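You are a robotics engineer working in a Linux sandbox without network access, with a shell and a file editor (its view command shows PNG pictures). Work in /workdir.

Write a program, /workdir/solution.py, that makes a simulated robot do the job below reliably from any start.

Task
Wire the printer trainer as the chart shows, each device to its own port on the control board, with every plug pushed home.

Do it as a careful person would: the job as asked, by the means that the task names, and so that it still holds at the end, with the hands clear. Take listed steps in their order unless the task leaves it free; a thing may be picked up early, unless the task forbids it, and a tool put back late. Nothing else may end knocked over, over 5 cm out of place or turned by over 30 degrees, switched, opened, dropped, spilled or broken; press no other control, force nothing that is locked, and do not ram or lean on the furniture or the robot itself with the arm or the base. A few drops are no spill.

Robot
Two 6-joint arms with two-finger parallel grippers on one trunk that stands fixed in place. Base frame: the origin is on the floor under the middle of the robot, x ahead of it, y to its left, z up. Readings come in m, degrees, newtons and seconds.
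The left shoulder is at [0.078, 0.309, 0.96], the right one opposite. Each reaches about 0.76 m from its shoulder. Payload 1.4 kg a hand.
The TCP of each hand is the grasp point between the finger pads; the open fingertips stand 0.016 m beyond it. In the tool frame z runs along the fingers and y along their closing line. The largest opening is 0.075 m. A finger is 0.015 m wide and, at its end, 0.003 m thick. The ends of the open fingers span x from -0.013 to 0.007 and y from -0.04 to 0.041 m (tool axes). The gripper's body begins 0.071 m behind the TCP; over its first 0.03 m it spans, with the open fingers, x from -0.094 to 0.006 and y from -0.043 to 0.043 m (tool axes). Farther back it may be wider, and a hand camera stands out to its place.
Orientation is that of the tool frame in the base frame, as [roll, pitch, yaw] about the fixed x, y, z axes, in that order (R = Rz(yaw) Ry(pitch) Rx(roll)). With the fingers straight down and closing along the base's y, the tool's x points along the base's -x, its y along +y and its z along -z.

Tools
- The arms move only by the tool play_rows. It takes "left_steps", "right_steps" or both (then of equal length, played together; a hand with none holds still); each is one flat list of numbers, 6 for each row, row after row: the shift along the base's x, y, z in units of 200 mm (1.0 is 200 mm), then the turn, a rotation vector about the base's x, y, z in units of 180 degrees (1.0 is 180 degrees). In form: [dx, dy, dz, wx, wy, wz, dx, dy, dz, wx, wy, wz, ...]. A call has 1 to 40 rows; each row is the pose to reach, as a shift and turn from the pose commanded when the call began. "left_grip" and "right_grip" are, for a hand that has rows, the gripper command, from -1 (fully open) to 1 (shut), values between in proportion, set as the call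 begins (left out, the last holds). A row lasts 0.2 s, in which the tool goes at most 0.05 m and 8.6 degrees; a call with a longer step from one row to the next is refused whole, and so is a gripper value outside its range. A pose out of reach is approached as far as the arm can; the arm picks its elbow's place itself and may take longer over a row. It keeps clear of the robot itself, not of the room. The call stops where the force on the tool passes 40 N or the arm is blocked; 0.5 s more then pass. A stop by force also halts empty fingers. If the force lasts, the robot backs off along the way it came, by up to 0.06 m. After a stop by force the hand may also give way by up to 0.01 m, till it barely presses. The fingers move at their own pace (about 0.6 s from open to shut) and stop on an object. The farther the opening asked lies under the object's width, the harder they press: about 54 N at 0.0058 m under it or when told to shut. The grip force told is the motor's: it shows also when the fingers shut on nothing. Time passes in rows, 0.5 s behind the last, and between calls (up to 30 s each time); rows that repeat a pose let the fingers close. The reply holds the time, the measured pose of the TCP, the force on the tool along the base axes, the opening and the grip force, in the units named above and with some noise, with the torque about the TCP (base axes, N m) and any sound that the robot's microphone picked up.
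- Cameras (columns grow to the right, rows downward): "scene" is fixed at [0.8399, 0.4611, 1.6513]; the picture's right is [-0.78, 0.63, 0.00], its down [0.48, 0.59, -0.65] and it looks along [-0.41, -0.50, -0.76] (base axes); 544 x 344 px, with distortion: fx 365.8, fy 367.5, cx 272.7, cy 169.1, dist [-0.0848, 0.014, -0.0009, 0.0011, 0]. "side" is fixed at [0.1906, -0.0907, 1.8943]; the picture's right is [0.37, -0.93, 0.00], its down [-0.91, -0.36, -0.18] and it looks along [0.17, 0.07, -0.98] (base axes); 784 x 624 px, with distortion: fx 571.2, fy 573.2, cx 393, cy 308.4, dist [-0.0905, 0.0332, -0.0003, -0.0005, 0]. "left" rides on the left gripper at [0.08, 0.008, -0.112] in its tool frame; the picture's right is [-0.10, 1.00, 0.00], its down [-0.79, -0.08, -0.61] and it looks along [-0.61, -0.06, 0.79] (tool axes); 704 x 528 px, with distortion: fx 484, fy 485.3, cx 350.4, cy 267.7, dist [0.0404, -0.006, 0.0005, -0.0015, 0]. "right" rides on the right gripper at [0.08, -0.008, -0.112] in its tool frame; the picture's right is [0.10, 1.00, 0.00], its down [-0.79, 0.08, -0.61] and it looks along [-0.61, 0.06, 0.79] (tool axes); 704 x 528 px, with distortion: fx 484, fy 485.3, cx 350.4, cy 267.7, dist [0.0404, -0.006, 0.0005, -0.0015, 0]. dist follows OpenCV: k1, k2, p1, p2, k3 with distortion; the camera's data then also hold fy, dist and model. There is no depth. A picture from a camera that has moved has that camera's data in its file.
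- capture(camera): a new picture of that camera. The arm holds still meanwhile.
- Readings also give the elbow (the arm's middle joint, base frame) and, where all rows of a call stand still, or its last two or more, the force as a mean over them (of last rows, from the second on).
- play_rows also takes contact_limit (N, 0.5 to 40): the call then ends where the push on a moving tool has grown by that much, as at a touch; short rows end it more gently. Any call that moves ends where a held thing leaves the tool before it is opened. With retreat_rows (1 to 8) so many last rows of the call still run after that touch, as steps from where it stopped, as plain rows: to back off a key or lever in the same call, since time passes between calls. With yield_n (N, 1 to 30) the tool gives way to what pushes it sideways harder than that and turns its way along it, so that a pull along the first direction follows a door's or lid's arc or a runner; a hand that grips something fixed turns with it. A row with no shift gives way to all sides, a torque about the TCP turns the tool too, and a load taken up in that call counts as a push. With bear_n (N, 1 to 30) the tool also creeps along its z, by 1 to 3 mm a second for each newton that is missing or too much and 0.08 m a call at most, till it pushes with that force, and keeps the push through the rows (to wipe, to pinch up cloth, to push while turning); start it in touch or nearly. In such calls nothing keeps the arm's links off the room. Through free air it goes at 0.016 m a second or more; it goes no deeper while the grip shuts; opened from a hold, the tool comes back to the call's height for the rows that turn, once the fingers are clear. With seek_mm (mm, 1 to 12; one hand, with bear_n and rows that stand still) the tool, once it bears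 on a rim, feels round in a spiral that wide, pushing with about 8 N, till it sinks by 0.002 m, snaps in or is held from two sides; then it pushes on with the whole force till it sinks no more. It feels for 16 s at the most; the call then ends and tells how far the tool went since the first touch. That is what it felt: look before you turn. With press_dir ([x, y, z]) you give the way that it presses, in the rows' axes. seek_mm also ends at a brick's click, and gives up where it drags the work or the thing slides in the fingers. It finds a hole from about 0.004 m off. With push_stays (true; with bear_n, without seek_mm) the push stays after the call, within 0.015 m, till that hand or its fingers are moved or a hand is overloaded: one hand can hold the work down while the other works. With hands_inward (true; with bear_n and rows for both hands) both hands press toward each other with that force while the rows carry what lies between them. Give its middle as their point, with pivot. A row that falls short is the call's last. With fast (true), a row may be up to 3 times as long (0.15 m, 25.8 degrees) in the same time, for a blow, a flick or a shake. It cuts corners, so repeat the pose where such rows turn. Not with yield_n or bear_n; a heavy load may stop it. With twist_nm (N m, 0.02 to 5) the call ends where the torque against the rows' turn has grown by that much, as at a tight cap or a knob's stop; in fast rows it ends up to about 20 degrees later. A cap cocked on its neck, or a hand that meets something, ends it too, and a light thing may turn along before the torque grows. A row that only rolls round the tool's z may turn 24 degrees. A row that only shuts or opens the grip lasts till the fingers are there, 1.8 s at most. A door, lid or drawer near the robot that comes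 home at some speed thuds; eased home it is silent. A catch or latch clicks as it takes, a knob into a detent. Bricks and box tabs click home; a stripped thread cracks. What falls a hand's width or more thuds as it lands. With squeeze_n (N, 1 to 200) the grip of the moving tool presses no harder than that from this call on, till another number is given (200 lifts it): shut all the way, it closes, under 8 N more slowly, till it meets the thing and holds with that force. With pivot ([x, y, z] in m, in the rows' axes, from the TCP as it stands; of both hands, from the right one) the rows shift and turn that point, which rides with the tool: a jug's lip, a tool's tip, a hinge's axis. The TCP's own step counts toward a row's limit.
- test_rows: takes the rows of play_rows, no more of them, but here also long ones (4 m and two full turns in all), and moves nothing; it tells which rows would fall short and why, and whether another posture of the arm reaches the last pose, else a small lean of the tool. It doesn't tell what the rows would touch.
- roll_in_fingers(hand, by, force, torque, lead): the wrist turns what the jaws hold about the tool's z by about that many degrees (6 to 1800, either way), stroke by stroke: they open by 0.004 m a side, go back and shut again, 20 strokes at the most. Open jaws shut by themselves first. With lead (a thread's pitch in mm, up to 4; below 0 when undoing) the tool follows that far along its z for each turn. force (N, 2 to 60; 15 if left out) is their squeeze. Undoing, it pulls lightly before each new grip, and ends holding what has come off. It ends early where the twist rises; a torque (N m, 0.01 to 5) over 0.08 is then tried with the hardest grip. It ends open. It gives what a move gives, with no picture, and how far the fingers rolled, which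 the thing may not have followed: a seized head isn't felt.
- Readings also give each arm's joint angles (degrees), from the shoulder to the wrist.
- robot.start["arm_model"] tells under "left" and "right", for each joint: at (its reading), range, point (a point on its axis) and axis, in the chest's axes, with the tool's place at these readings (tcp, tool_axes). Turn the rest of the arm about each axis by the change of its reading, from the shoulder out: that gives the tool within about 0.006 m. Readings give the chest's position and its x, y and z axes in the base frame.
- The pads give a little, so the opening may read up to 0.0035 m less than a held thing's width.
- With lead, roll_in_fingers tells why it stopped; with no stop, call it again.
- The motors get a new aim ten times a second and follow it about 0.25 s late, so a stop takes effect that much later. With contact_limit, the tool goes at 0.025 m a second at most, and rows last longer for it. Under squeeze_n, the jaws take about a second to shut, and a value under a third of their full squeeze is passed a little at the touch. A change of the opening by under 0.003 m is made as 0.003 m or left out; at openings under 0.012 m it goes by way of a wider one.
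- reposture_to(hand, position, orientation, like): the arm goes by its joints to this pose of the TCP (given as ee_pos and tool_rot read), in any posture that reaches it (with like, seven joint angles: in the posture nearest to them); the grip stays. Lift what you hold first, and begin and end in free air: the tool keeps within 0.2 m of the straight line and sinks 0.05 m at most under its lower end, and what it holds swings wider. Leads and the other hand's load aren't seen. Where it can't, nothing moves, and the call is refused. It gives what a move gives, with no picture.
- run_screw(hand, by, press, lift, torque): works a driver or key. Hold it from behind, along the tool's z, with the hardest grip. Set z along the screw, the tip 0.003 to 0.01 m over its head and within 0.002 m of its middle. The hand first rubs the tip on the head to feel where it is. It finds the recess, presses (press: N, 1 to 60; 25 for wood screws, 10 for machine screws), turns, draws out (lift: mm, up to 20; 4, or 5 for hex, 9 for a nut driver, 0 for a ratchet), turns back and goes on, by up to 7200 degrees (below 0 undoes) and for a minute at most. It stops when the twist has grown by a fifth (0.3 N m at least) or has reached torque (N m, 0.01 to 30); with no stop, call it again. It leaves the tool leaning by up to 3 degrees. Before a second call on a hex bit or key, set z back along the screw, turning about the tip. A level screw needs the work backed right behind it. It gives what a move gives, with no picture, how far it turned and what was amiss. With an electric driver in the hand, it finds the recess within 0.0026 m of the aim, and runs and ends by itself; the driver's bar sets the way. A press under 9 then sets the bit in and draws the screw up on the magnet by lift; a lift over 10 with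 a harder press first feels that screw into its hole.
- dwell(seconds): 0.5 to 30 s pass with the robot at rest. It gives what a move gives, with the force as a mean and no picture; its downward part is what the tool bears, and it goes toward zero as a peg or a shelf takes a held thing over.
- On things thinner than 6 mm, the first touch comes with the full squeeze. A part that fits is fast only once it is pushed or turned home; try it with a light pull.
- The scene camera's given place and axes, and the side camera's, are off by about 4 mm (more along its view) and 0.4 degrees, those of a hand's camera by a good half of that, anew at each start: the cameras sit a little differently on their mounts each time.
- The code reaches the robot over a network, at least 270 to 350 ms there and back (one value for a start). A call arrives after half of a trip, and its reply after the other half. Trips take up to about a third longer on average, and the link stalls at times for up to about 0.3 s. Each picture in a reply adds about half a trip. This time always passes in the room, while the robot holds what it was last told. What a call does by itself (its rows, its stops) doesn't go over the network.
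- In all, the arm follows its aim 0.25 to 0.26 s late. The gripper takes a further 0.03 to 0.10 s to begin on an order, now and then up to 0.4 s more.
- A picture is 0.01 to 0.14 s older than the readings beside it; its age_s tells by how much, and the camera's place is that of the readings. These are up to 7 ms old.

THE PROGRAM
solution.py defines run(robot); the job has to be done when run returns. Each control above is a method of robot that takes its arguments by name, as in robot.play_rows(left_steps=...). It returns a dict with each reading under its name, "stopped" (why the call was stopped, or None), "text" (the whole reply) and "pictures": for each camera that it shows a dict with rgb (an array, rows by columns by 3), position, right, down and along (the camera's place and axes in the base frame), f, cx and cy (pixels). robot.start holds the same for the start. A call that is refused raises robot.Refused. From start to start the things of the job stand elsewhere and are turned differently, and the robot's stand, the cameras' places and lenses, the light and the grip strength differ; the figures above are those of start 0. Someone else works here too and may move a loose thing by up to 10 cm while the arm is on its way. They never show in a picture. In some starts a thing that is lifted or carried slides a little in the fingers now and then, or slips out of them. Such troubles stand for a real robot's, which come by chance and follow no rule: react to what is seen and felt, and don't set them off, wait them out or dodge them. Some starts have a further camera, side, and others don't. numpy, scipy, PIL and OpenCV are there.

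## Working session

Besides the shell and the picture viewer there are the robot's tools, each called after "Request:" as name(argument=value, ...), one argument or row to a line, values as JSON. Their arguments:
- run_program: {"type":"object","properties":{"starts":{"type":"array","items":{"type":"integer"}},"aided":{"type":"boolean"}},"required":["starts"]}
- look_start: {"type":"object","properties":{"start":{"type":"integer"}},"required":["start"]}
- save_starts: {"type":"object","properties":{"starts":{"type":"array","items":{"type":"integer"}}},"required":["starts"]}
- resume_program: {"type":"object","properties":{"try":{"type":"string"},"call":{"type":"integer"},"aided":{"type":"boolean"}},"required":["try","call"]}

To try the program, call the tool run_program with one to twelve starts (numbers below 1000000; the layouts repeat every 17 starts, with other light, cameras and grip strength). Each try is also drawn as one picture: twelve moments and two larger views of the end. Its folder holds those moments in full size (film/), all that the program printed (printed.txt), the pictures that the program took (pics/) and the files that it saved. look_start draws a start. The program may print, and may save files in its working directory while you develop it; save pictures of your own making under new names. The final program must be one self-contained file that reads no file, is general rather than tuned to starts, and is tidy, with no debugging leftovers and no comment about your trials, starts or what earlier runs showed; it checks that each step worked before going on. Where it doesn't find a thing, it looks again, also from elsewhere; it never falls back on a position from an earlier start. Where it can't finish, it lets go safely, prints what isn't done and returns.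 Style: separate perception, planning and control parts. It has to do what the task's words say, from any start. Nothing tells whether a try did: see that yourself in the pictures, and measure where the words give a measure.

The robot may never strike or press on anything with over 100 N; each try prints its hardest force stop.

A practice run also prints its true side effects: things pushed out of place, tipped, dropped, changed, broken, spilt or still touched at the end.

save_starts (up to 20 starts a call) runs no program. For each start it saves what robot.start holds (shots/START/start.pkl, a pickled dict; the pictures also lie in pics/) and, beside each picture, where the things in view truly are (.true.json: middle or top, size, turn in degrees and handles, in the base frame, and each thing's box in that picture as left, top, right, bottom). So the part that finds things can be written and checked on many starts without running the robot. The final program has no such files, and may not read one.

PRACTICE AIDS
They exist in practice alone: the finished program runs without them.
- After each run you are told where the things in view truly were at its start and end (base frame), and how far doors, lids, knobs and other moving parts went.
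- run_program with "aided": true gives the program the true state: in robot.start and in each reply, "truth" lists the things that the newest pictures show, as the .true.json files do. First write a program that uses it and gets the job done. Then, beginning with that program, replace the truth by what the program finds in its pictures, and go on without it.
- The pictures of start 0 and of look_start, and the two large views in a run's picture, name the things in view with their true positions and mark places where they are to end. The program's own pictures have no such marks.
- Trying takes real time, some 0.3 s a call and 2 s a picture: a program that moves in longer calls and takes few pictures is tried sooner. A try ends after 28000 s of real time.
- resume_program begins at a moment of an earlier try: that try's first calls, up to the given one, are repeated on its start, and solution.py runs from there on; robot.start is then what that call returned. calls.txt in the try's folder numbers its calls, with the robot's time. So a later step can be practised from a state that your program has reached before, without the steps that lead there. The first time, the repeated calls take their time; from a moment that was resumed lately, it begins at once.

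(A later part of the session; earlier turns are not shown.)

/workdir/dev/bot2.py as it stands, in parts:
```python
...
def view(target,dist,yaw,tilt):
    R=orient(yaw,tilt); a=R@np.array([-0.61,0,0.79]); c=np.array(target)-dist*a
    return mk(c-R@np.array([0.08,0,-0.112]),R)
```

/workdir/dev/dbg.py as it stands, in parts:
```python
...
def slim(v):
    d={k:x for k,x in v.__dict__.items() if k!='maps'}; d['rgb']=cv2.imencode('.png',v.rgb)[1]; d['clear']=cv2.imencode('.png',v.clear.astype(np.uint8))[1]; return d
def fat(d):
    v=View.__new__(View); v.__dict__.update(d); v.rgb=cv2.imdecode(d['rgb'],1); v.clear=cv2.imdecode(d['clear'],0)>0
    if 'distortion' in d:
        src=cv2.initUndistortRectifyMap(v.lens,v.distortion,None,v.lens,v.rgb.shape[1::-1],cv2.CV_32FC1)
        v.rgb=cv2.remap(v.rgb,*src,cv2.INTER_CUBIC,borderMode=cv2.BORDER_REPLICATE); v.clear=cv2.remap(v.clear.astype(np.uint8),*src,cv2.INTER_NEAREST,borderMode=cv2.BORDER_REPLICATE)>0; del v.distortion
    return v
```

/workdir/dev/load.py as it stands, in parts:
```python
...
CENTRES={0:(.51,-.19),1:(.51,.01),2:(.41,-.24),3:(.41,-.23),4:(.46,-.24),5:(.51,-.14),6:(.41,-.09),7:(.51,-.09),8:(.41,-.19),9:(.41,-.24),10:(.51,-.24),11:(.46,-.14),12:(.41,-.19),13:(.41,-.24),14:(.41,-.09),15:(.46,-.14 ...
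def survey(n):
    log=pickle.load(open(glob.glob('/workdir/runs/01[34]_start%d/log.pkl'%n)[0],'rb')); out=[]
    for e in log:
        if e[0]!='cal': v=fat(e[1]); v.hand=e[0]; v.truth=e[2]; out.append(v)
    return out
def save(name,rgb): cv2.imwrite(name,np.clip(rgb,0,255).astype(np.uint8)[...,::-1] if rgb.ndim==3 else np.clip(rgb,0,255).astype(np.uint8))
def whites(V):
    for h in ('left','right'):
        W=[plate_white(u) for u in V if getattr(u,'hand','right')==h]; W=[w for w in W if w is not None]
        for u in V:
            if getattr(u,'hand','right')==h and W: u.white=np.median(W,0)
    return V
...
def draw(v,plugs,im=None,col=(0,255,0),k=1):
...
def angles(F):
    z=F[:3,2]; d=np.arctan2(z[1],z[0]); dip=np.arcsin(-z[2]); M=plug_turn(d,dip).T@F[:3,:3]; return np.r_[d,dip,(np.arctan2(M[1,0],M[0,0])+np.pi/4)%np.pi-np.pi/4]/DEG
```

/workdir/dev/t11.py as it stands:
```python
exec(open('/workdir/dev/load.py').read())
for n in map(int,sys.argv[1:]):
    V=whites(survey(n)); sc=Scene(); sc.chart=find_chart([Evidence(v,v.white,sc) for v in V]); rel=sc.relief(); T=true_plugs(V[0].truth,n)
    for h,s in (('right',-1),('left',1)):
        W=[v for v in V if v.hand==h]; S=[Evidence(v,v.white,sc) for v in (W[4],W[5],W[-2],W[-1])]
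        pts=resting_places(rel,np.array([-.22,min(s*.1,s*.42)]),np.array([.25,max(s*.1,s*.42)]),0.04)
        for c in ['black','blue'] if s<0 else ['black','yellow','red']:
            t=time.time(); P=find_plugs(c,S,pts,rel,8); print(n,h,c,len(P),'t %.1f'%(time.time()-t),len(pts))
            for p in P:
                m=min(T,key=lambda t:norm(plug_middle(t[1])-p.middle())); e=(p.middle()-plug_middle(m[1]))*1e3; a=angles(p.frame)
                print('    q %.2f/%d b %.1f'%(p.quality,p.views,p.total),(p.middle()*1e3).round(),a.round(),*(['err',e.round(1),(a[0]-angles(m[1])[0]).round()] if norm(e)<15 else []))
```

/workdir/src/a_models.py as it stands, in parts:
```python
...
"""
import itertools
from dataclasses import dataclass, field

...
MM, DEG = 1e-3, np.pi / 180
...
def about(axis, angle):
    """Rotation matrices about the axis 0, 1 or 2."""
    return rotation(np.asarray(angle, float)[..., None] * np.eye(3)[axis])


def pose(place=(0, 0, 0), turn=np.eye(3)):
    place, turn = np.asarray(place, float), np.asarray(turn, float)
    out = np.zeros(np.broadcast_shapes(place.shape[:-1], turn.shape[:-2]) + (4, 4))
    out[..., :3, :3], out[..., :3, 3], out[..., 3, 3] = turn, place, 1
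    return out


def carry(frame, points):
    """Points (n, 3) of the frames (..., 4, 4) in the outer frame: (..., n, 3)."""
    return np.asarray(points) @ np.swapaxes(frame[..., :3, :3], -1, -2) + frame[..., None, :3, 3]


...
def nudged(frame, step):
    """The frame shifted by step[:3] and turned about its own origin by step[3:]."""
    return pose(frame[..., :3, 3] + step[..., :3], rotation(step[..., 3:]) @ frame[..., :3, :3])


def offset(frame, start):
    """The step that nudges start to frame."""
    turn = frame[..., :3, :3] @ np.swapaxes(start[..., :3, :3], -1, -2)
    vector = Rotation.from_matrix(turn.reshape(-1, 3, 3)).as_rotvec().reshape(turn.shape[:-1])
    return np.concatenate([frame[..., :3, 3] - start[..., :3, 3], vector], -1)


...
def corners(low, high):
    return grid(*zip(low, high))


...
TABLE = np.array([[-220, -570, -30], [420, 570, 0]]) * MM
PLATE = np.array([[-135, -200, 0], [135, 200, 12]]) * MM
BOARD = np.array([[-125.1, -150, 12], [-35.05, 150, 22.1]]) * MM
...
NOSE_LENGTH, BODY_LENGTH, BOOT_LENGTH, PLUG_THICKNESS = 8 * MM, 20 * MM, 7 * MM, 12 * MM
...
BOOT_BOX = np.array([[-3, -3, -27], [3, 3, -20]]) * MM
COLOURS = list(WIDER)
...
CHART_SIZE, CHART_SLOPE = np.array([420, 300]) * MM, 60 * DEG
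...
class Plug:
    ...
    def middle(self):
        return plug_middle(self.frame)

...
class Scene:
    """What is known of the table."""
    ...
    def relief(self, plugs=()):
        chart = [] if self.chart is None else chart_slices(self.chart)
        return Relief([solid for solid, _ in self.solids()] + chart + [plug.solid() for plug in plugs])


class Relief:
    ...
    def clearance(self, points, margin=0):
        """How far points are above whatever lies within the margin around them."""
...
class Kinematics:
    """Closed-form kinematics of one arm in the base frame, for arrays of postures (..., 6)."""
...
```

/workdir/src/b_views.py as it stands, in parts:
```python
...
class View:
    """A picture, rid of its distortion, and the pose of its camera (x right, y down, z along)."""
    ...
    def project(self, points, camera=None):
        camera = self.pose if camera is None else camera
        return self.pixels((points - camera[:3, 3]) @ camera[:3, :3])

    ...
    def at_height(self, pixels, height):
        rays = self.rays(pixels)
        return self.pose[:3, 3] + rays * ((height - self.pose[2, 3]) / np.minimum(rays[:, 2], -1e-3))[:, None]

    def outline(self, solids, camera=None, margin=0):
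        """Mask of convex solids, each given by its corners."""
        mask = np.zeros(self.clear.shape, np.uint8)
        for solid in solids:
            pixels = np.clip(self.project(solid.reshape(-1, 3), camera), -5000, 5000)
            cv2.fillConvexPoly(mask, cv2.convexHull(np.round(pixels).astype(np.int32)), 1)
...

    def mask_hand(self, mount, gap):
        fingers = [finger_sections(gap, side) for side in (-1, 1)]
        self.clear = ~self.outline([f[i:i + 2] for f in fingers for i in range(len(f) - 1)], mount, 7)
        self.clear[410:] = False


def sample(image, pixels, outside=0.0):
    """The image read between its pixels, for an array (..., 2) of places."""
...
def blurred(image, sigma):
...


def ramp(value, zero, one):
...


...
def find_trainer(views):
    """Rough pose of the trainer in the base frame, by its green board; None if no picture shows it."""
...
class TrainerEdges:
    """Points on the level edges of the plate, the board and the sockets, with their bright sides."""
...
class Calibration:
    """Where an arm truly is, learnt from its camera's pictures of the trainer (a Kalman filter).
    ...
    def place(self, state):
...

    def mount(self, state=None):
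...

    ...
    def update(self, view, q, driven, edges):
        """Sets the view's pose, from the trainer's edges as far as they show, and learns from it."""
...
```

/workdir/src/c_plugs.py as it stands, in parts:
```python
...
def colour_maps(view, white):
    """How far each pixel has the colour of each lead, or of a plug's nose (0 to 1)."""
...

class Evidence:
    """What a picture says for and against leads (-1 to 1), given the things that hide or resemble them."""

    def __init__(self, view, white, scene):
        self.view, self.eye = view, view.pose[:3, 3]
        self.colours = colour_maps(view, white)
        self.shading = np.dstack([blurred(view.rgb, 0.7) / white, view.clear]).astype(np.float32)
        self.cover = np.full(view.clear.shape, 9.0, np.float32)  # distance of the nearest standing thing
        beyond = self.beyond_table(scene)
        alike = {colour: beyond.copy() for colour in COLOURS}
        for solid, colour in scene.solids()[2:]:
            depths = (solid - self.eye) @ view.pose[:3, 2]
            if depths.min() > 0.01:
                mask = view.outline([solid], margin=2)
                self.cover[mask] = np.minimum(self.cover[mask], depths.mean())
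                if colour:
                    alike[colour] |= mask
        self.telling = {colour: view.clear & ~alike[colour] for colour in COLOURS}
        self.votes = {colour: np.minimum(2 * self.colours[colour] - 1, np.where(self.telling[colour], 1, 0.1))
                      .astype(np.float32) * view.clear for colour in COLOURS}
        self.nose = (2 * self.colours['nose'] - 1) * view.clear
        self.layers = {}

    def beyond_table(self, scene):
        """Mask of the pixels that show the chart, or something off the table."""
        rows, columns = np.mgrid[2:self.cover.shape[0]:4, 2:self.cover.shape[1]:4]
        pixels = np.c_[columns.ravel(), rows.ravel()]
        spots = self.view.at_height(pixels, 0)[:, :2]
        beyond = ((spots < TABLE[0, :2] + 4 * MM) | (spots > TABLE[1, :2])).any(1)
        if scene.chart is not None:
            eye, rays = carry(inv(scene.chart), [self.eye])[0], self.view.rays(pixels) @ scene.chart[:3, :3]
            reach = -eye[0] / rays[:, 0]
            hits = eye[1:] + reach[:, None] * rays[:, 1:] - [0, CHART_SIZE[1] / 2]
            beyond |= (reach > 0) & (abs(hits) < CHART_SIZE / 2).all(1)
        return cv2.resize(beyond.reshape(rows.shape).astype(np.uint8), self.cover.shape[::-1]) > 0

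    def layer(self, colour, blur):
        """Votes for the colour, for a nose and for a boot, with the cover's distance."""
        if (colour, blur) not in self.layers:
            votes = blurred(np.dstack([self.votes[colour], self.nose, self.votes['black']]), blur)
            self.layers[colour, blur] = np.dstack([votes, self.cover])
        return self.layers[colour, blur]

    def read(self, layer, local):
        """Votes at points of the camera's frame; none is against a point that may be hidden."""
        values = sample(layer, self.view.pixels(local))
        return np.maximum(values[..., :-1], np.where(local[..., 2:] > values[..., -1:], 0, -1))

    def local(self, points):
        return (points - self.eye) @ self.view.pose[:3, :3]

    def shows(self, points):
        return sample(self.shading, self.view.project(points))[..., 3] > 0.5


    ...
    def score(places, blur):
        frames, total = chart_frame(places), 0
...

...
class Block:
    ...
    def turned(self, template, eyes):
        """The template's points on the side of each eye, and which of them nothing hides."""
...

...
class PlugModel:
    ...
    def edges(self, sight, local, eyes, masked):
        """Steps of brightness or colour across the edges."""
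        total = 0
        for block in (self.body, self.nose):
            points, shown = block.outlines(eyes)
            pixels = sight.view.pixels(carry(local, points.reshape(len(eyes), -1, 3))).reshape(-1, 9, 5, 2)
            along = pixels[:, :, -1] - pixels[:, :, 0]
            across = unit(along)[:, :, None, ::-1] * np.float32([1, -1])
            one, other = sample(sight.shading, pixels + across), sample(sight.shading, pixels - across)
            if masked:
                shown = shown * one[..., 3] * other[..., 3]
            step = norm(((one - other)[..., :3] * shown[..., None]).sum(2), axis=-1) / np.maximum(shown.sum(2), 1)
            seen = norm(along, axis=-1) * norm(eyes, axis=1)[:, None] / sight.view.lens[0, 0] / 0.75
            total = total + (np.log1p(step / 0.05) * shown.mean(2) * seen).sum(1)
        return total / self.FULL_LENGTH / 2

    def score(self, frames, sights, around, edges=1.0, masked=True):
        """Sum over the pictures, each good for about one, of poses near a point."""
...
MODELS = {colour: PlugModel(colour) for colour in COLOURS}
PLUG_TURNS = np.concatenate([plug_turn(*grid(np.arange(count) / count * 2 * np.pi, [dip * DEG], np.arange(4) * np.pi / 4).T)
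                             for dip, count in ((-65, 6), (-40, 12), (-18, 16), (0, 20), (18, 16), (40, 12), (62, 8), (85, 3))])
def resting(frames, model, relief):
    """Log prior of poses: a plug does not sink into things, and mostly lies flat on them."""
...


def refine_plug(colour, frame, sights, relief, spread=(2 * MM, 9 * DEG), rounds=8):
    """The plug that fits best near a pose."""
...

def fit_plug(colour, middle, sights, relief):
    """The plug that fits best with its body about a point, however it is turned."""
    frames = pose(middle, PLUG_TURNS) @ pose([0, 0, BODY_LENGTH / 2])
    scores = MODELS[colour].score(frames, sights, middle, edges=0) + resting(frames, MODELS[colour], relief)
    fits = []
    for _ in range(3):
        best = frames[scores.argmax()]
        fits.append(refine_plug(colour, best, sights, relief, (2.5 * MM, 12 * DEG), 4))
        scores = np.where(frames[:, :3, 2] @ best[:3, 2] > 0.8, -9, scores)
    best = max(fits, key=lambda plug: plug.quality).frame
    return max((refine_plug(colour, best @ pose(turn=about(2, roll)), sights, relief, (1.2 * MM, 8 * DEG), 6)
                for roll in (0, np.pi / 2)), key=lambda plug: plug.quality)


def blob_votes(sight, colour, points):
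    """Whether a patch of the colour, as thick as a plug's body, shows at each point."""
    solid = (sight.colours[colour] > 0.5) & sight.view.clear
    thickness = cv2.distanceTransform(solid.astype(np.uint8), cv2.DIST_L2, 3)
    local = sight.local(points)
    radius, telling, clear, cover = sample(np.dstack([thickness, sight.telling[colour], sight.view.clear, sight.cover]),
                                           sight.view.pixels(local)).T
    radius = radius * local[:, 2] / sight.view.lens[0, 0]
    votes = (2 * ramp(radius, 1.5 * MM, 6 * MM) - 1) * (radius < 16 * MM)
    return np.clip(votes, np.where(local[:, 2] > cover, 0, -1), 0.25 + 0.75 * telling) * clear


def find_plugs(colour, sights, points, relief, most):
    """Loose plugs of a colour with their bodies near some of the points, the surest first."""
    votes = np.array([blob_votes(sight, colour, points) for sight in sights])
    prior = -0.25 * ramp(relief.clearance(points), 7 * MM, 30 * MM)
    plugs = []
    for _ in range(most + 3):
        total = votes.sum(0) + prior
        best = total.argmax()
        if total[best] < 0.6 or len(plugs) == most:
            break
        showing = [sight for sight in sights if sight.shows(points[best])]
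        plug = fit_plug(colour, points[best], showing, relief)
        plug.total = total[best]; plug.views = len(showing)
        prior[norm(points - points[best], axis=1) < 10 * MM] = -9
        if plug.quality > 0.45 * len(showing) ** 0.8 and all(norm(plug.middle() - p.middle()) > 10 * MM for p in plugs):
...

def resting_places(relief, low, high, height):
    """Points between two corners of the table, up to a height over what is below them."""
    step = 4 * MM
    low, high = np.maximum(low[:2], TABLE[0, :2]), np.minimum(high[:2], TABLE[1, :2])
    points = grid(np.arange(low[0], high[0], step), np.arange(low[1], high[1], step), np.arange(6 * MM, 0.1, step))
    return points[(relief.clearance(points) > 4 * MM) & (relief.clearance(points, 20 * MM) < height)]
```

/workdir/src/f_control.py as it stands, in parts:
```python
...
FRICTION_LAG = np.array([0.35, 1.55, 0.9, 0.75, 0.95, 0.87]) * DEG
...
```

```bash
cd /workdir; cat > dev/t12.py <<'E'
exec(open('/workdir/dev/load.py').read())
import os; os.makedirs('data',exist_ok=True)
for n in range(13):
    st=pickle.load(open('shots/%d/start.pkl'%n,'rb')); B=find_trainer([View(p) for p in st['pictures'].values()]); V=survey(n); E=TrainerEdges(Scene().sockets)
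    for h in ('right','left'):
        K=Kinematics(st,h); W=[v for v in V if v.hand==h]; C=Calibration(K,B,W[0].mount); o=[]
        for v in W:
            old=v.pose; dr=np.clip((v.cmd-v.q)/(0.6*FRICTION_LAG),-1,1); v.registered=C.update(v,v.q,dr,E); v.tool=v.pose@inv(C.mount())
            o.append('%s%.1f(%.0f)'%('+' if v.registered else '-',v.share,norm(offset(v.pose@pose([0,0,.3]),old@pose([0,0,.3]))[:3])*1e3))
        print(n,h,*o,(C.place(C.state)[:3,3]*1e3).round(),'%.1f'%(C.state[27]/DEG))
    pickle.dump([slim(v) for v in V],open('data/s%d.pkl'%n,'wb'))
E
python dev/t12.py; cat >> dev/load.py <<'E'
def survey2(n): return whites([fat(d) for d in pickle.load(open('/workdir/data/s%d.pkl'%n,'rb'))])
E
sed -i 's/whites(survey(n))/survey2(n)/' dev/t11.py; python dev/t11.py 0 
```

```text
Traceback (most recent call last):
  File "/workdir/dev/t12.py", line 6, in <module>
    K=Kinematics(st,h); W=[v for v in V if v.hand==h]; C=Calibration(K,B,W[0].mount); o=[]
                                                                         ^^^^^^^^^^
AttributeError: 'View' object has no attribute 'mount'
Traceback (most recent call last):
  File "/workdir/dev/t11.py", line 3, in <module>
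    V=survey2(n); sc=Scene(); sc.chart=find_chart([Evidence(v,v.white,sc) for v in V]); rel=sc.relief(); T=true_plugs(V[0].truth,n)
  File "<string>", line 35, in survey2
FileNotFoundError: [Errno 2] No such file or directory: '/workdir/data/s0.pkl'
```

```bash
cd /workdir; sed -i 's/for n in range(13):/for n in range(4,13):/' dev/t12.py; python dev/t12.py; python dev/t11.py 4 6
```

```text
4 right +0.9(0) +1.0(0) +1.0(0) +1.0(0) +1.0(0) +1.0(0) +1.0(0) +0.9(0) +1.0(0) [ 469. -247.  743.] 2.8
4 left +0.9(0) +0.9(0) +1.0(0) +1.0(0) +1.0(0) +1.0(0) +1.0(0) +0.9(0) +1.0(0) [ 446. -243.  739.] 3.5
5 right +0.9(0) +1.0(0) +1.0(0) +1.0(0) +1.0(0) +0.9(0) +0.9(0) +0.9(0) +1.0(0) [ 507. -149.  744.] 1.0
5 left +0.9(0) +1.0(0) +1.0(0) +1.0(0) +1.0(0) +1.0(0) +1.0(0) +0.9(0) +1.0(0) [ 512. -145.  740.] 1.1
6 right +1.0(0) +1.0(0) +1.0(0) +1.0(0) +0.9(0) +1.0(0) +1.0(0) +1.0(0) +0.9(0) [398. -99. 740.] 1.5
6 left +0.9(0) +0.9(0) +0.9(0) +1.0(0) +1.0(0) +0.9(0) +0.6(0) +0.9(0) +0.9(0) [409. -95. 740.] 2.1
7 right +0.9(0) +1.0(0) +1.0(0) +1.0(0) +1.0(0) +0.6(0) +1.0(0) +1.0(0) +1.0(0) [496. -81. 743.] -1.1
7 left +0.9(0) +1.0(0) +1.0(0) +1.0(0) +1.0(0) +1.0(0) +0.9(0) +1.0(0) +1.0(0) [518. -77. 740.] -0.5
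8 right +1.0(0) +1.0(0) +1.0(0) +1.0(0) +1.0(0) +1.0(0) +1.0(0) +0.9(0) +0.8(0) [ 406. -186.  741.] -1.4
8 left +1.0(0) +0.9(0) +1.0(0) +1.0(0) +1.0(0) -0.3(0) -0.0(0) -0.4(0) +1.0(0) [ 422. -188.  741.] -2.5
9 right +1.0(0) +1.0(0) +1.0(0) +1.0(0) +1.0(0) +0.9(0) +1.0(0) +0.9(0) +0.9(0) [ 404. -244.  742.] 1.4
9 left +0.9(0) +0.9(0) +1.0(0) +1.0(0) +1.0(0) -0.3(0) -0.0(0) +0.9(0) +1.0(0) [ 407. -238.  743.] 1.7
10 right +0.9(0) +1.0(0) +1.0(0) +1.0(0) +0.9(0) +0.9(0) +0.9(0) +1.0(0) +0.9(0) [ 503. -248.  742.] 0.8
10 left +1.0(0) +1.0(0) +0.9(0) +1.0(0) +1.0(0) +1.0(0) -0.0(0) +0.9(0) +1.0(0) [ 500. -238.  742.] 2.2
11 right +0.9(0) +1.0(0) +1.0(0) +1.0(0) +1.0(0) +1.0(0) +0.9(0) +0.9(0) +0.9(0) [ 470. -135.  742.] -1.4
11 left +1.0(0) +0.9(0) +1.0(0) +1.0(0) +1.0(0) +1.0(0) +1.0(0) +0.9(0) +1.0(0) [ 462. -141.  742.] -2.2
12 right +0.9(0) +1.0(0) +1.0(0) +1.0(0) +1.0(0) +1.0(0) +1.0(0) +1.0(0) +0.9(0) [ 417. -196.  740.] 1.4
12 left +1.0(0) +0.9(0) +1.0(0) +1.0(0) +1.0(0) -0.3(0) +0.6(0) +0.9(0) +1.0(0) [ 403. -192.  741.] 1.4
4 right black 4 t 1.7 94079
    q 4.61/4 b 4.0 [ -79. -234.    6.] [117.  -9.   0.] err [0.  0.1 0.1] 2.0
    q 5.39/4 b 4.0 [ -25. -236.    6.] [106. -10.  -0.] err [ 0.1 -0.3  0.4] 6.0
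    q 3.89/3 b 3.0 [-115. -252.    7.] [115.   1.  -1.] err [-0.1 -0.5  0.8] -0.0
    q 4.09/3 b 3.0 [  15. -229.    6.] [101.  -3.   1.] err [ 0.6 -0.5  0.3] 1.0
4 right blue 2 t 0.4 94079
    q 3.21/3 b 3.0 [ 119. -222.    7.] [90. -1. -4.]
    q 2.15/2 b 2.0 [  80. -221.    6.] [91. -2. -3.]
4 left black 7 t 1.4 92914
    q 4.38/3 b 3.0 [-54. 302.   6.] [-75.   1.  -2.] err [0.1 1.1 0.1] -1.0
    q 2.70/2 b 2.0 [-163.  213.    7.] [-74.   3.   1.] err [0.2 1.2 0.9] -2.0
    q 1.67/2 b 2.0 [-127.  227.    7.] [134.   6.  -0.] err [-2.4  2.6  1.3] 206.0
    q 2.74/2 b 2.0 [-93. 291.   7.] [-74.   1.  -2.] err [0.5 0.2 0.5] -0.0
    q 1.52/3 b 0.8 [ 60. 104.  34.] [-165.    4.   54.]
    q 1.67/3 b 0.8 [ 65. 129.  24.] [139.  32. -13.]
    q 1.54/3 b 0.8 [ 79. 115.  36.] [-35. -57. -22.]
4 left yellow 2 t 0.5 92914
    q 3.50/3 b 3.0 [ 11. 289.   6.] [-69.  -1.   1.] err [ 0.6  0.9 -0.1] -1.0
    q 3.62/3 b 3.0 [ 49. 304.   6.] [-69.  -1.   2.] err [ 0.9  0.8 -0.3] -1.0
4 left red 2 t 0.4 92914
    q 3.04/3 b 3.0 [ 83. 248.   6.] [-71.  -0.   3.]
    q 2.24/2 b 2.0 [122. 260.   6.] [-72.   0.   2.]
6 right black 4 t 1.1 93196
    q 4.10/3 b 3.0 [ -47. -286.    6.] [102.   1.  -6.] err [ 0.2 -0.3  0.5] -1.0
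    q 4.19/3 b 3.0 [  -7. -277.    7.] [103.   2.  -2.] err [0.5 0.5 0.6] 0.0
    q 3.15/3 b 2.5 [ -90. -277.    4.] [ 78. -12. -18.] err [ 2.3  0.4 -1.6] 4.0
    q 2.62/2 b 2.0 [-130. -267.    6.] [74.  0. -0.] err [ 0.3 -0.1  0. ] 0.0
6 right blue 2 t 0.3 93196
    q 2.73/2 b 2.0 [  96. -298.    7.] [113.  -7.  -2.]
    q 1.23/1 b 1.0 [ 133. -284.    7.] [112.  -8.  -0.]
6 left black 8 t 1.8 93856
    q 3.27/3 b 3.0 [-67. 315.   7.] [-116.   -2.    4.] err [0.3 0.4 0.6] -2.0
    q 3.51/3 b 3.0 [-34. 294.   6.] [-115.   -4.   -1.] err [ 0.4  0.1 -0.3] -1.0
    q 2.01/2 b 2.0 [-159.  230.    6.] [-71.   2.   4.] err [0.4 0.7 0.4] 1.0
    q 2.15/2 b 2.0 [-121.  243.    6.] [-72.  -1.   3.] err [0.5 0.1 0.4] 0.0
    q 0.91/2 b 1.9 [-166.  257.    9.] [103.   0. 107.]
    q 1.61/4 b 1.0 [ 72. 123.  34.] [84. 18.  8.]
    q 1.43/3 b 0.7 [ 73. 184.  21.] [92. 21. 11.]
    q 1.43/3 b 0.7 [ 82. 117.  35.] [ 47. -15. 130.]
6 left yellow 2 t 0.5 93856
    q 3.14/3 b 3.0 [ 61. 317.   6.] [-84.  -3.  -0.] err [-0.2  0.3  0.5] -1.0
    q 2.44/3 b 3.0 [ 46. 309.  10.] [-71.  -2.  34.] err [1.4 1.7 3.6] 3.0
6 left red 2 t 0.3 93856
    q 2.21/2 b 2.0 [141. 222.   7.] [-96.  -1.   3.]
    q 1.00/1 b 1.0 [180. 218.   6.] [-97.  -1.   3.]
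```

```bash
cd /workdir; cat >> dev/load.py <<'E'
def crops(views,plugs,at,size=0.04,px=200):
    out=[]
    for v in views:
        c=v.project(at[None])[0]; d=(at-v.pose[:3,3])@v.pose[:3,2]; k=px/(2*size*v.lens[0,0]/max(d,.05))
        u=View.__new__(View); u.__dict__.update(v.__dict__); u.lens=v.lens.copy(); u.lens[:2]*=k; u.lens[:2,2]+=px/2-c*k
        u.rgb=cv2.warpAffine(v.rgb,np.array([[k,0,px/2-c[0]*k],[0,k,px/2-c[1]*k]]),(px,px),flags=cv2.INTER_CUBIC)
        im=(255*np.clip(u.rgb/v.white*.8,0,1)**.7).astype(np.uint8); out.append(draw(u,plugs,im))
    return out
def sheet(name,rows):
    w=max(len(r) for r in rows); save(name,np.vstack([np.hstack(r+[r[0]*0]*(w-len(r))) for r in rows]))
E
cat > dev/t13.py <<'E'
exec(open('/workdir/dev/load.py').read())
rows=[]
for n,h,c,at in ((4,'left','black',(-127,227,6)),(6,'right','black',(-90,-277,6)),(6,'left','black',(-166,257,6)),(6,'left','yellow',(46,309,8)),(4,'left','black',(65,120,25))):
    V=survey2(n); sc=Scene(); rel=sc.relief(); W=[v for v in V if v.hand==h]; W=(W[4],W[5],W[-2],W[-1]); S=[Evidence(v,v.white,sc) for v in W]; at=np.array(at)*MM
    P=find_plugs(c,S,resting_places(rel,at-.02,at+.02,.04),rel,2); print([(round(p.quality,2),angles(p.frame)) for p in P])
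    rows.append(crops(W,P,at,px=220)+crops(W,[],at,px=220))
sheet('pics/m1.png',rows)
E
python dev/t13.py
```

```text
[(np.float64(2.72), array([-72.2 ,  -1.33,   2.37]))]
[(np.float64(3.18), array([ 76.76,  -5.45, -18.89]))]
[(np.float64(1.99), array([-70.48,   0.96,   1.42])), (np.float64(0.92), array([102.09,  -0.04, 106.6 ]))]
[(np.float64(3.12), array([-83.42,  -1.88,   0.41])), (np.float64(2.32), array([-162.29,   11.55,    0.71]))]
[(np.float64(1.54), array([-175.09,   21.49,   68.8 ])), (np.float64(1.67), array([151.25,  34.78,  -6.48]))]
```

View /workdir/pics/m1.png

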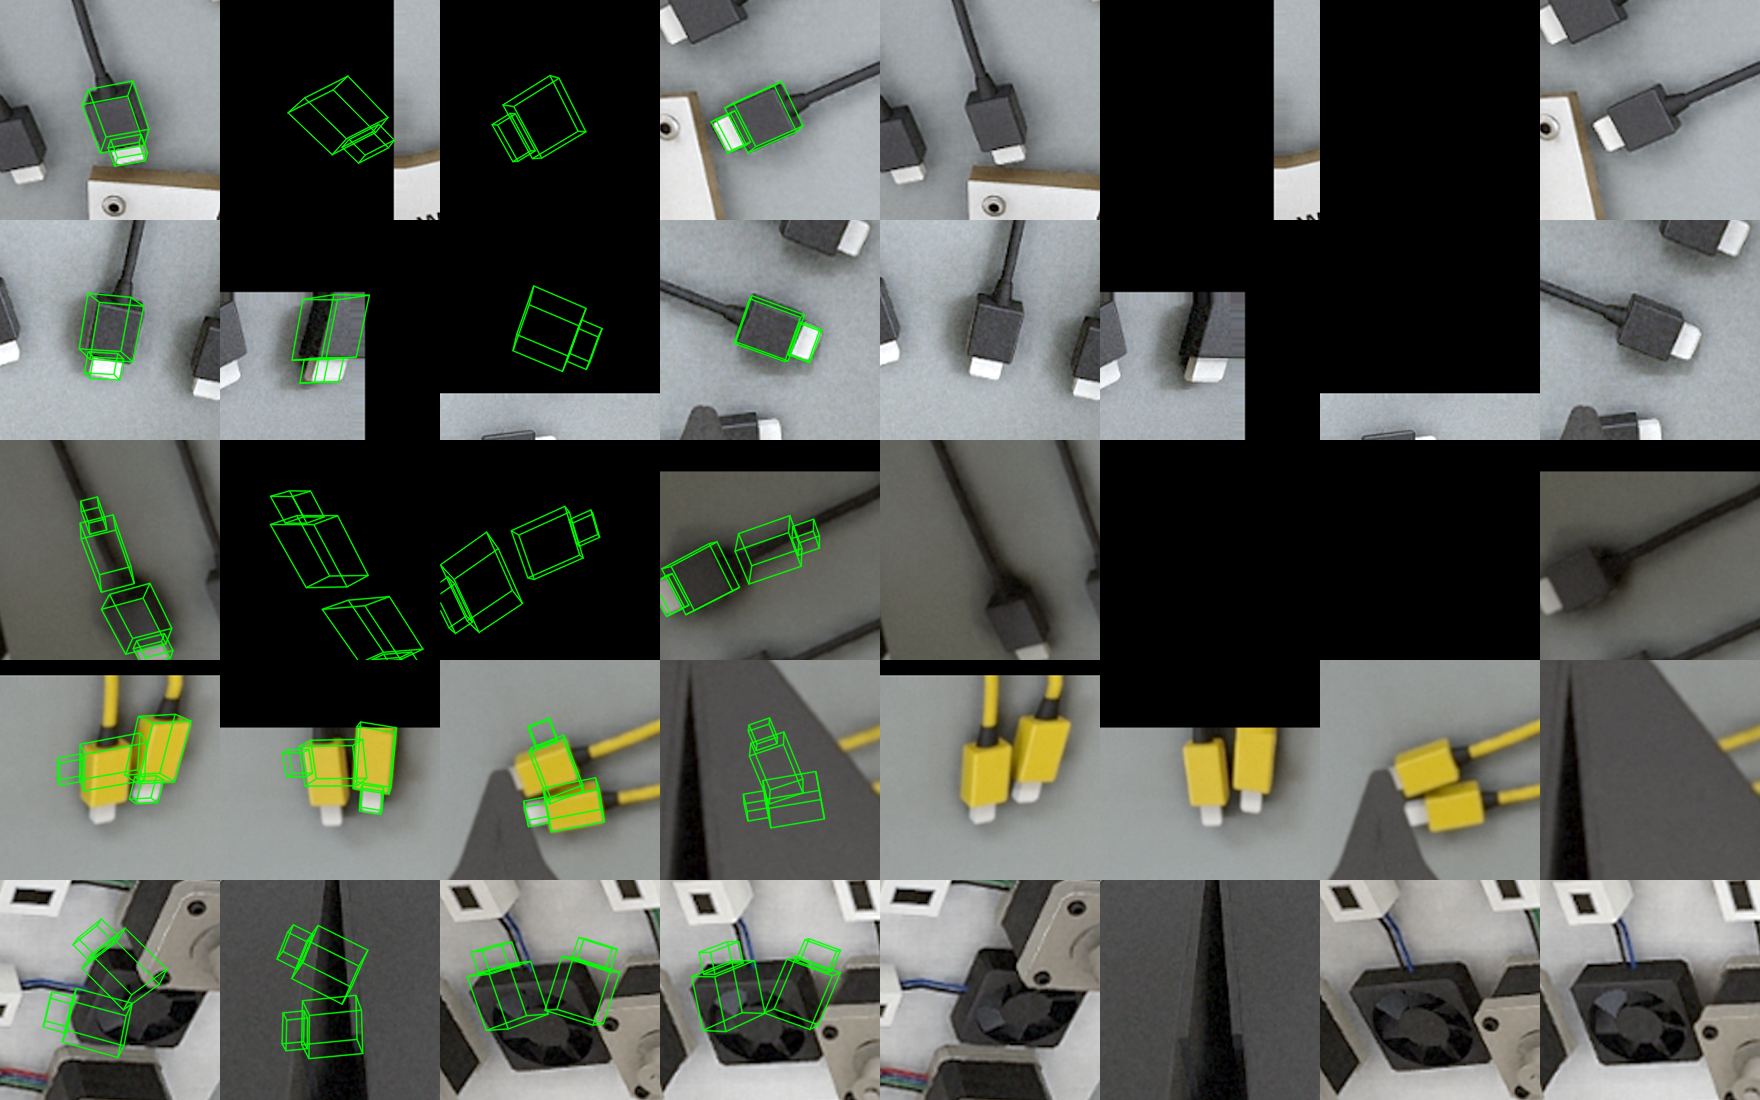

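```bash
cd /workdir; python - <<'E'
s=open('src/c_plugs.py').read()
old=s[s.index('class Evidence:'):s.index('    def read(self, layer, local):')]
new='''class Evidence:
    """What a picture says for and against leads (-1 to 1), given the things that hide or resemble them."""

    def __init__(self, view, white, scene):
        self.view, self.eye = view, view.pose[:3, 3]
        self.colours = colour_maps(view, white)
        self.shading = blurred(view.rgb, 0.7) / white.astype(np.float32)
        self.cover = np.full(view.clear.shape, 9.0, np.float32)  # distance of the nearest standing thing
        beyond, on_plate = self.grounds(scene)
        self.alike = {colour: beyond.copy() for colour in COLOURS} | {'nose': beyond | on_plate}
        for solid, colour in scene.solids()[2:]:
            depths = (solid - self.eye) @ view.pose[:3, 2]
            if depths.min() > 0.01:
                mask = view.outline([solid], margin=3)
                self.cover[mask] = np.minimum(self.cover[mask], depths.mean())
                self.alike[colour or 'nose'] |= mask
        self.layers = {}

    def grounds(self, scene):
        """Masks of the pixels that show the chart or something off the table, and of those on the plate."""
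        rows, columns = np.mgrid[2:self.cover.shape[0]:4, 2:self.cover.shape[1]:4]
        pixels = np.c_[columns.ravel(), rows.ravel()]

        def on(box, margin=0.0):
            spots = self.view.at_height(pixels, box[1, 2])[:, :2]
            return ((spots > box[0, :2] + margin) & (spots < box[1, :2] - margin)).all(1)

        beyond = ~on(TABLE, 3 * MM)
        if scene.chart is not None:
            eye, rays = carry(inv(scene.chart), [self.eye])[0], self.view.rays(pixels) @ scene.chart[:3, :3]
            reach = -eye[0] / rays[:, 0]
            hits = eye[1:] + reach[:, None] * rays[:, 1:] - [0, CHART_SIZE[1] / 2]
            beyond |= (reach > 0) & (abs(hits) < CHART_SIZE / 2 + 5 * MM).all(1)
        return [cv2.resize(mask.reshape(rows.shape).astype(np.uint8), self.cover.shape[::-1]) > 0
                for mask in (beyond, on(PLATE) & ~on(BOARD))]

    def without(self, plugs):
        """The evidence that is left when these plugs are accounted for."""
        rest = copy.copy(self)
        solids = [np.r_[plug.solid(), carry(plug.frame, corners(*BOOT_BOX))] for plug in plugs if self.shows(plug.middle())]
        taken = self.view.outline(solids, margin=2)
        rest.alike, rest.layers = {colour: mask | taken for colour, mask in self.alike.items()}, {}
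        return rest

    def votes(self, colour):
        return np.minimum(2 * self.colours[colour] - 1, np.where(self.alike[colour], 0.15, 1)) * self.view.clear

    def layer(self, colour, blur):
        """Votes for the colour, for a nose and for a boot, with the cover's distance."""
        if (colour, blur) not in self.layers:
            votes = blurred(np.dstack([self.votes(kind) for kind in (colour, 'nose', 'black')]), blur)
            self.layers[colour, blur] = np.dstack([votes, self.cover])
        return self.layers[colour, blur]

    def steps(self, colour):
        """The shading, with how far an edge at each pixel counts for a plug of the colour."""
        if colour not in self.layers:
            weight = self.view.clear * np.where(self.alike[colour], np.float32(0.4), 1)
            self.layers[colour] = np.dstack([self.shading, weight])
        return self.layers[colour]

'''
s=s.replace(old,new)
s=s.replace("return sample(self.shading, self.view.project(points))[..., 3] > 0.5","return sample(self.view.clear, self.view.project(points)) > 0.5")
old=s[s.index("            one, other = sample(sight.shading"):s.index("        return total / self.FULL_LENGTH / 2")]
new='''            one, other = (sample(sight.steps(self.colour), pixels + side * across) for side in (1, -1))
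            step = norm(((one - other)[..., :3] * shown[..., None]).sum(2), axis=-1) / np.maximum(shown.sum(2), 1)
            weight = (shown * np.minimum(one[..., 3], other[..., 3]) if masked else shown).mean(2)
            seen = norm(along, axis=-1) * norm(eyes, axis=1)[:, None] / sight.view.lens[0, 0] / 0.75
            total = total + (np.log1p(step / 0.05) * weight * seen).sum(1)
'''
s=s.replace(old,new)
old=s[s.index("def fit_plug("):s.index("def resting_places(")]
new='''def fit_plug(colour, middle, sights, relief):
    """The plug that fits best with its body about a point, however it is turned."""
    model, back = MODELS[colour], pose([0, 0, BODY_LENGTH / 2])
    middles = pose(middle, PLUG_TURNS)
    scores = model.score(middles @ back, sights, middle, edges=0)
    middles = np.repeat(middles[np.argsort(-scores)[:150]], 8, 0)
    frames = nudged(middles, np.random.default_rng(0).normal(0, np.repeat([2.5 * MM, 6 * DEG], 3), (1200, 6))) @ back
    scores = model.score(frames, sights, middle, edges=0) + resting(frames, model, relief)
    fits = []
    for _ in range(4):
        best = frames[scores.argmax()]
        fits.append(refine_plug(colour, best, sights, relief, (1.5 * MM, 10 * DEG), 4))
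        scores = np.where(frames[:, :3, 2] @ best[:3, 2] > 0.8, -9, scores)
    best = max(fits, key=lambda plug: plug.quality).frame
    return max((refine_plug(colour, best @ pose(turn=about(2, roll)), sights, relief, (1.2 * MM, 8 * DEG), 6)
                for roll in (0, np.pi / 3, -np.pi / 3)), key=lambda plug: plug.quality)


def blob_votes(sight, colour, points):
    """Whether a patch of the colour, as thick as a plug's body, shows at each point."""
    solid = (sight.colours[colour] > 0.5) & sight.view.clear
    thickness = cv2.distanceTransform(solid.astype(np.uint8), cv2.DIST_L2, 3)
    local = sight.local(points)
    radius, alike, clear, cover = sample(np.dstack([thickness, sight.alike[colour], sight.view.clear, sight.cover]),
                                         sight.view.pixels(local)).T
    radius = radius * local[:, 2] / sight.view.lens[0, 0]
    votes = (2 * ramp(radius, 1.5 * MM, 6 * MM) - 1) * (radius < 16 * MM)
    return np.clip(votes, np.where(local[:, 2] > cover, 0, -1), 1 - 0.8 * alike) * clear


def find_plugs(colour, sights, points, relief, most):
    """Loose plugs of a colour with their bodies near some of the points, the surest first."""
    prior = -0.25 * ramp(relief.clearance(points), 7 * MM, 30 * MM)
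    plugs, votes = [], sum(blob_votes(sight, colour, points) for sight in sights)
    for _ in range(most + 3):
        best = (votes + prior).argmax()
        if (votes + prior)[best] < 0.6 or len(plugs) == most:
            break
        showing = [sight for sight in sights if sight.shows(points[best])]
        plug = fit_plug(colour, points[best], showing, relief)
        plug.total = (votes + prior)[best]; plug.views = len(showing)
        prior[norm(points - points[best], axis=1) < 10 * MM] = -9
        if plug.quality > 0.5 * len(showing) ** 0.8:
            plugs.append(plug)
            prior[norm(points - plug.middle(), axis=1) < 10 * MM] = -9
            sights = [sight.without([plug]) for sight in sights]
            votes = sum(blob_votes(sight, colour, points) for sight in sights)
    return plugs


'''
s=s.replace(old,new)
open('src/c_plugs.py','w').write(s)
s=open('src/a_models.py').read()
s=s.replace("import itertools\n","import copy\nimport itertools\n")
open('src/a_models.py','w').write(s)
s=open('src/b_views.py').read()
s=s.replace("        self.clear[410:] = False\n","        self.clear[410:] = self.clear[:4] = self.clear[:, :6] = self.clear[:, -6:] = False\n")
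open('src/b_views.py','w').write(s)
E
cat > dev/t14.py <<'E'
exec(open('/workdir/dev/load.py').read())
rows=[]
for run,n in (('018',0),('018',2),('018',4),('018',11)):
    L=pickle.load(open('runs/%s_start%d/log.pkl'%(run,n),'rb')); V=whites([fat(e[1]) for e in L]); print(n,[e[0] for e in L])
    for i in range(5,len(L)-1):
        if L[i][0]=='' and L[i+1][0]=='':
            sc=Scene(); B=np.r_[CENTRES[n],.74]; T=[(np.array(t['centre'])-B,t['yaw'],t['tilt']) for t in L[i][2] if t['name'].startswith('black plug')]
            for s in sc.sockets: s.filled=any(norm(t[0]-s.mouth-[0,0,.0095])<.004 for t in T)
            rel=sc.relief(); W=V[i:i+2]; S=[Evidence(v,v.white,sc) for v in W]; pts=resting_places(rel,np.array([-.2,-.32]),np.array([.15,.1]),.04)
            t=time.time(); P=find_plugs('black',S,pts,rel,4); print(' ',i,'t %.1f'%(time.time()-t),[s.name for s in sc.sockets if s.filled],[((t[0]*1e3).round().tolist(),t[1],t[2]) for t in T if t[0][1]<.1])
            for p in P: print('    q %.2f/%d b %.1f'%(p.quality,p.views,p.total),(p.middle()*1e3).round(),angles(p.frame).round())
            rows+=[draw(v,P)[:400] for v in W]
rows=[cv2.resize(r,None,fx=.68,fy=.68,interpolation=cv2.INTER_AREA) for r in rows]
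sheet('pics/m1.png',[rows[i:i+4] for i in range(0,len(rows),4)])
E
python dev/t14.py
```

```text
0 ['', '', '', '', 'hover', 'lifted', 'pushed', 'pivoted', 'over', 'pushed', 'over', 'pushed', '', '', 'hover', 'lifted', 'pushed', 'pivoted', 'over', 'pushed', 'over', 'pushed', '', '']
  12 t 1.0 ['Y MOTOR'] [([-22.0, -164.0, 24.0], 9.0, 58), ([23.0, -110.0, 38.0], 1.0, 1), ([-38.0, -280.0, 6.0], 0.0, 90), ([2.0, -280.0, 6.0], 0.0, 88)]
    q 2.35/2 b 2.0 [ -21. -164.   23.] [-76.  15.  17.]
    q 1.40/1 b 1.0 [ -40. -280.   10.] [82. 18.  6.]
    q 1.52/1 b 1.0 [   1. -280.    9.] [82. 16. -3.]
    q 0.87/1 b 0.7 [-129.   85.   68.] [-91.  24. -11.]
  22 t 0.3 ['Y MOTOR', 'port E'] [([-19.0, -159.0, 22.0], 7.0, 90), ([23.0, -110.0, 38.0], 1.0, 1), ([-56.0, 0.0, 44.0], 1.0, 1), ([-31.0, -214.0, 10.0], -14.0, 64)]
    q 1.15/1 b 1.0 [ -30. -213.    9.] [-135.   -9.   14.]
    q 1.13/1 b 1.0 [ -18. -159.   21.] [-85.  -0.  83.]
2 ['', '', '', '', 'hover', 'lifted', 'pushed', 'pivoted', 'over', 'pushed', 'over', 'pushed', 'over', 'pushed', 'over', 'pushed', 'over', 'pushed', '', '', 'hover', 'lifted', 'pushed', 'pivoted', 'over', 'pushed', 'over', 'pushed', 'over', 'pushed']
  18 t 0.4 [] [([-63.0, -186.0, 20.0], -42.0, 94), ([-20.0, -267.0, 6.0], -65.0, 90), ([-46.0, 2.0, 44.0], -19.0, 117), ([43.0, -251.0, 6.0], -113.0, 89)]
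    q 2.34/2 b 2.0 [-47.   1.  45.] [ 71. -28. -12.]
    q 1.23/1 b 1.0 [  37. -245.   15.] [ -7. -43. -28.]
4 ['', '', '', '', 'hover', 'lifted', 'pushed', 'pivoted', 'over', 'pushed', 'over', 'pushed', 'over', 'pushed', 'over', 'pushed', 'over', 'pushed', 'over', 'pushed', 'over', 'pushed', 'over', 'pushed', 'over', 'pushed', '', '', 'hover', 'lifted', 'pushed', 'pivoted', 'over', 'pushed', 'over', 'pushed', '', '']
  26 t 0.6 ['Y MOTOR'] [([47.0, -114.0, 28.0], -175.0, 41), ([23.0, -110.0, 38.0], 180.0, 0), ([-25.0, -235.0, 6.0], 10.0, 90), ([14.0, -228.0, 6.0], 10.0, 90)]
    q 1.09/2 b 1.9 [  46. -114.   30.] [-112.   56.    4.]
    q 1.45/1 b 1.0 [ -27. -235.   13.] [ 98.  18. 118.]
    q 1.62/1 b 1.0 [  15. -229.    7.] [99.  7.  1.]
  36 t 0.3 ['Y MOTOR', 'port E'] [([45.0, -140.0, 23.0], 171.0, 76), ([23.0, -110.0, 38.0], 180.0, 0), ([-56.0, 0.0, 44.0], 179.0, 3), ([20.0, -191.0, 26.0], -5.0, 78)]
    q 1.22/1 b 1.0 [  22. -191.   25.] [-119.  -16.   42.]
    q 0.95/1 b 1.0 [  44. -141.   25.] [-111.  -26.   40.]
11 ['', '', '', '', 'hover', 'lifted', 'pushed', 'pivoted', 'over', 'pushed', 'over', 'pushed', 'over', 'pushed', 'over', 'pushed', 'over', 'pushed', '', '', 'hover', 'lifted', 'pushed', 'pivoted', 'over', 'pushed', 'over', 'pushed', '', '']
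  18 t 0.6 [] [([-7.0, 5.0, 20.0], 35.0, 90), ([-80.0, -238.0, 10.0], -163.0, 82), ([-60.0, -219.0, 6.0], -15.0, 90), ([-26.0, -231.0, 6.0], -17.0, 90)]
    q 1.05/1 b 1.0 [ -77. -216.    7.] [-168.    5.    1.]
    q 0.64/1 b 1.0 [ -62. -222.   11.] [  2. -37.   1.]
    q 1.56/1 b 1.0 [ -25. -234.    4.] [65. 11. -1.]
    q 1.30/1 b 1.0 [-8.  4. 22.] [130.  -9.  94.]
  28 t 0.3 ['Y MOTOR'] [([-8.0, 3.0, 19.0], 39.0, 90), ([-59.0, -221.0, 10.0], -129.0, 86), ([23.0, -110.0, 38.0], 0.0, 1), ([6.0, -210.0, 13.0], 3.0, 65)]
    q 2.56/2 b 2.0 [-7.  4. 18.] [128.   1.   4.]
```

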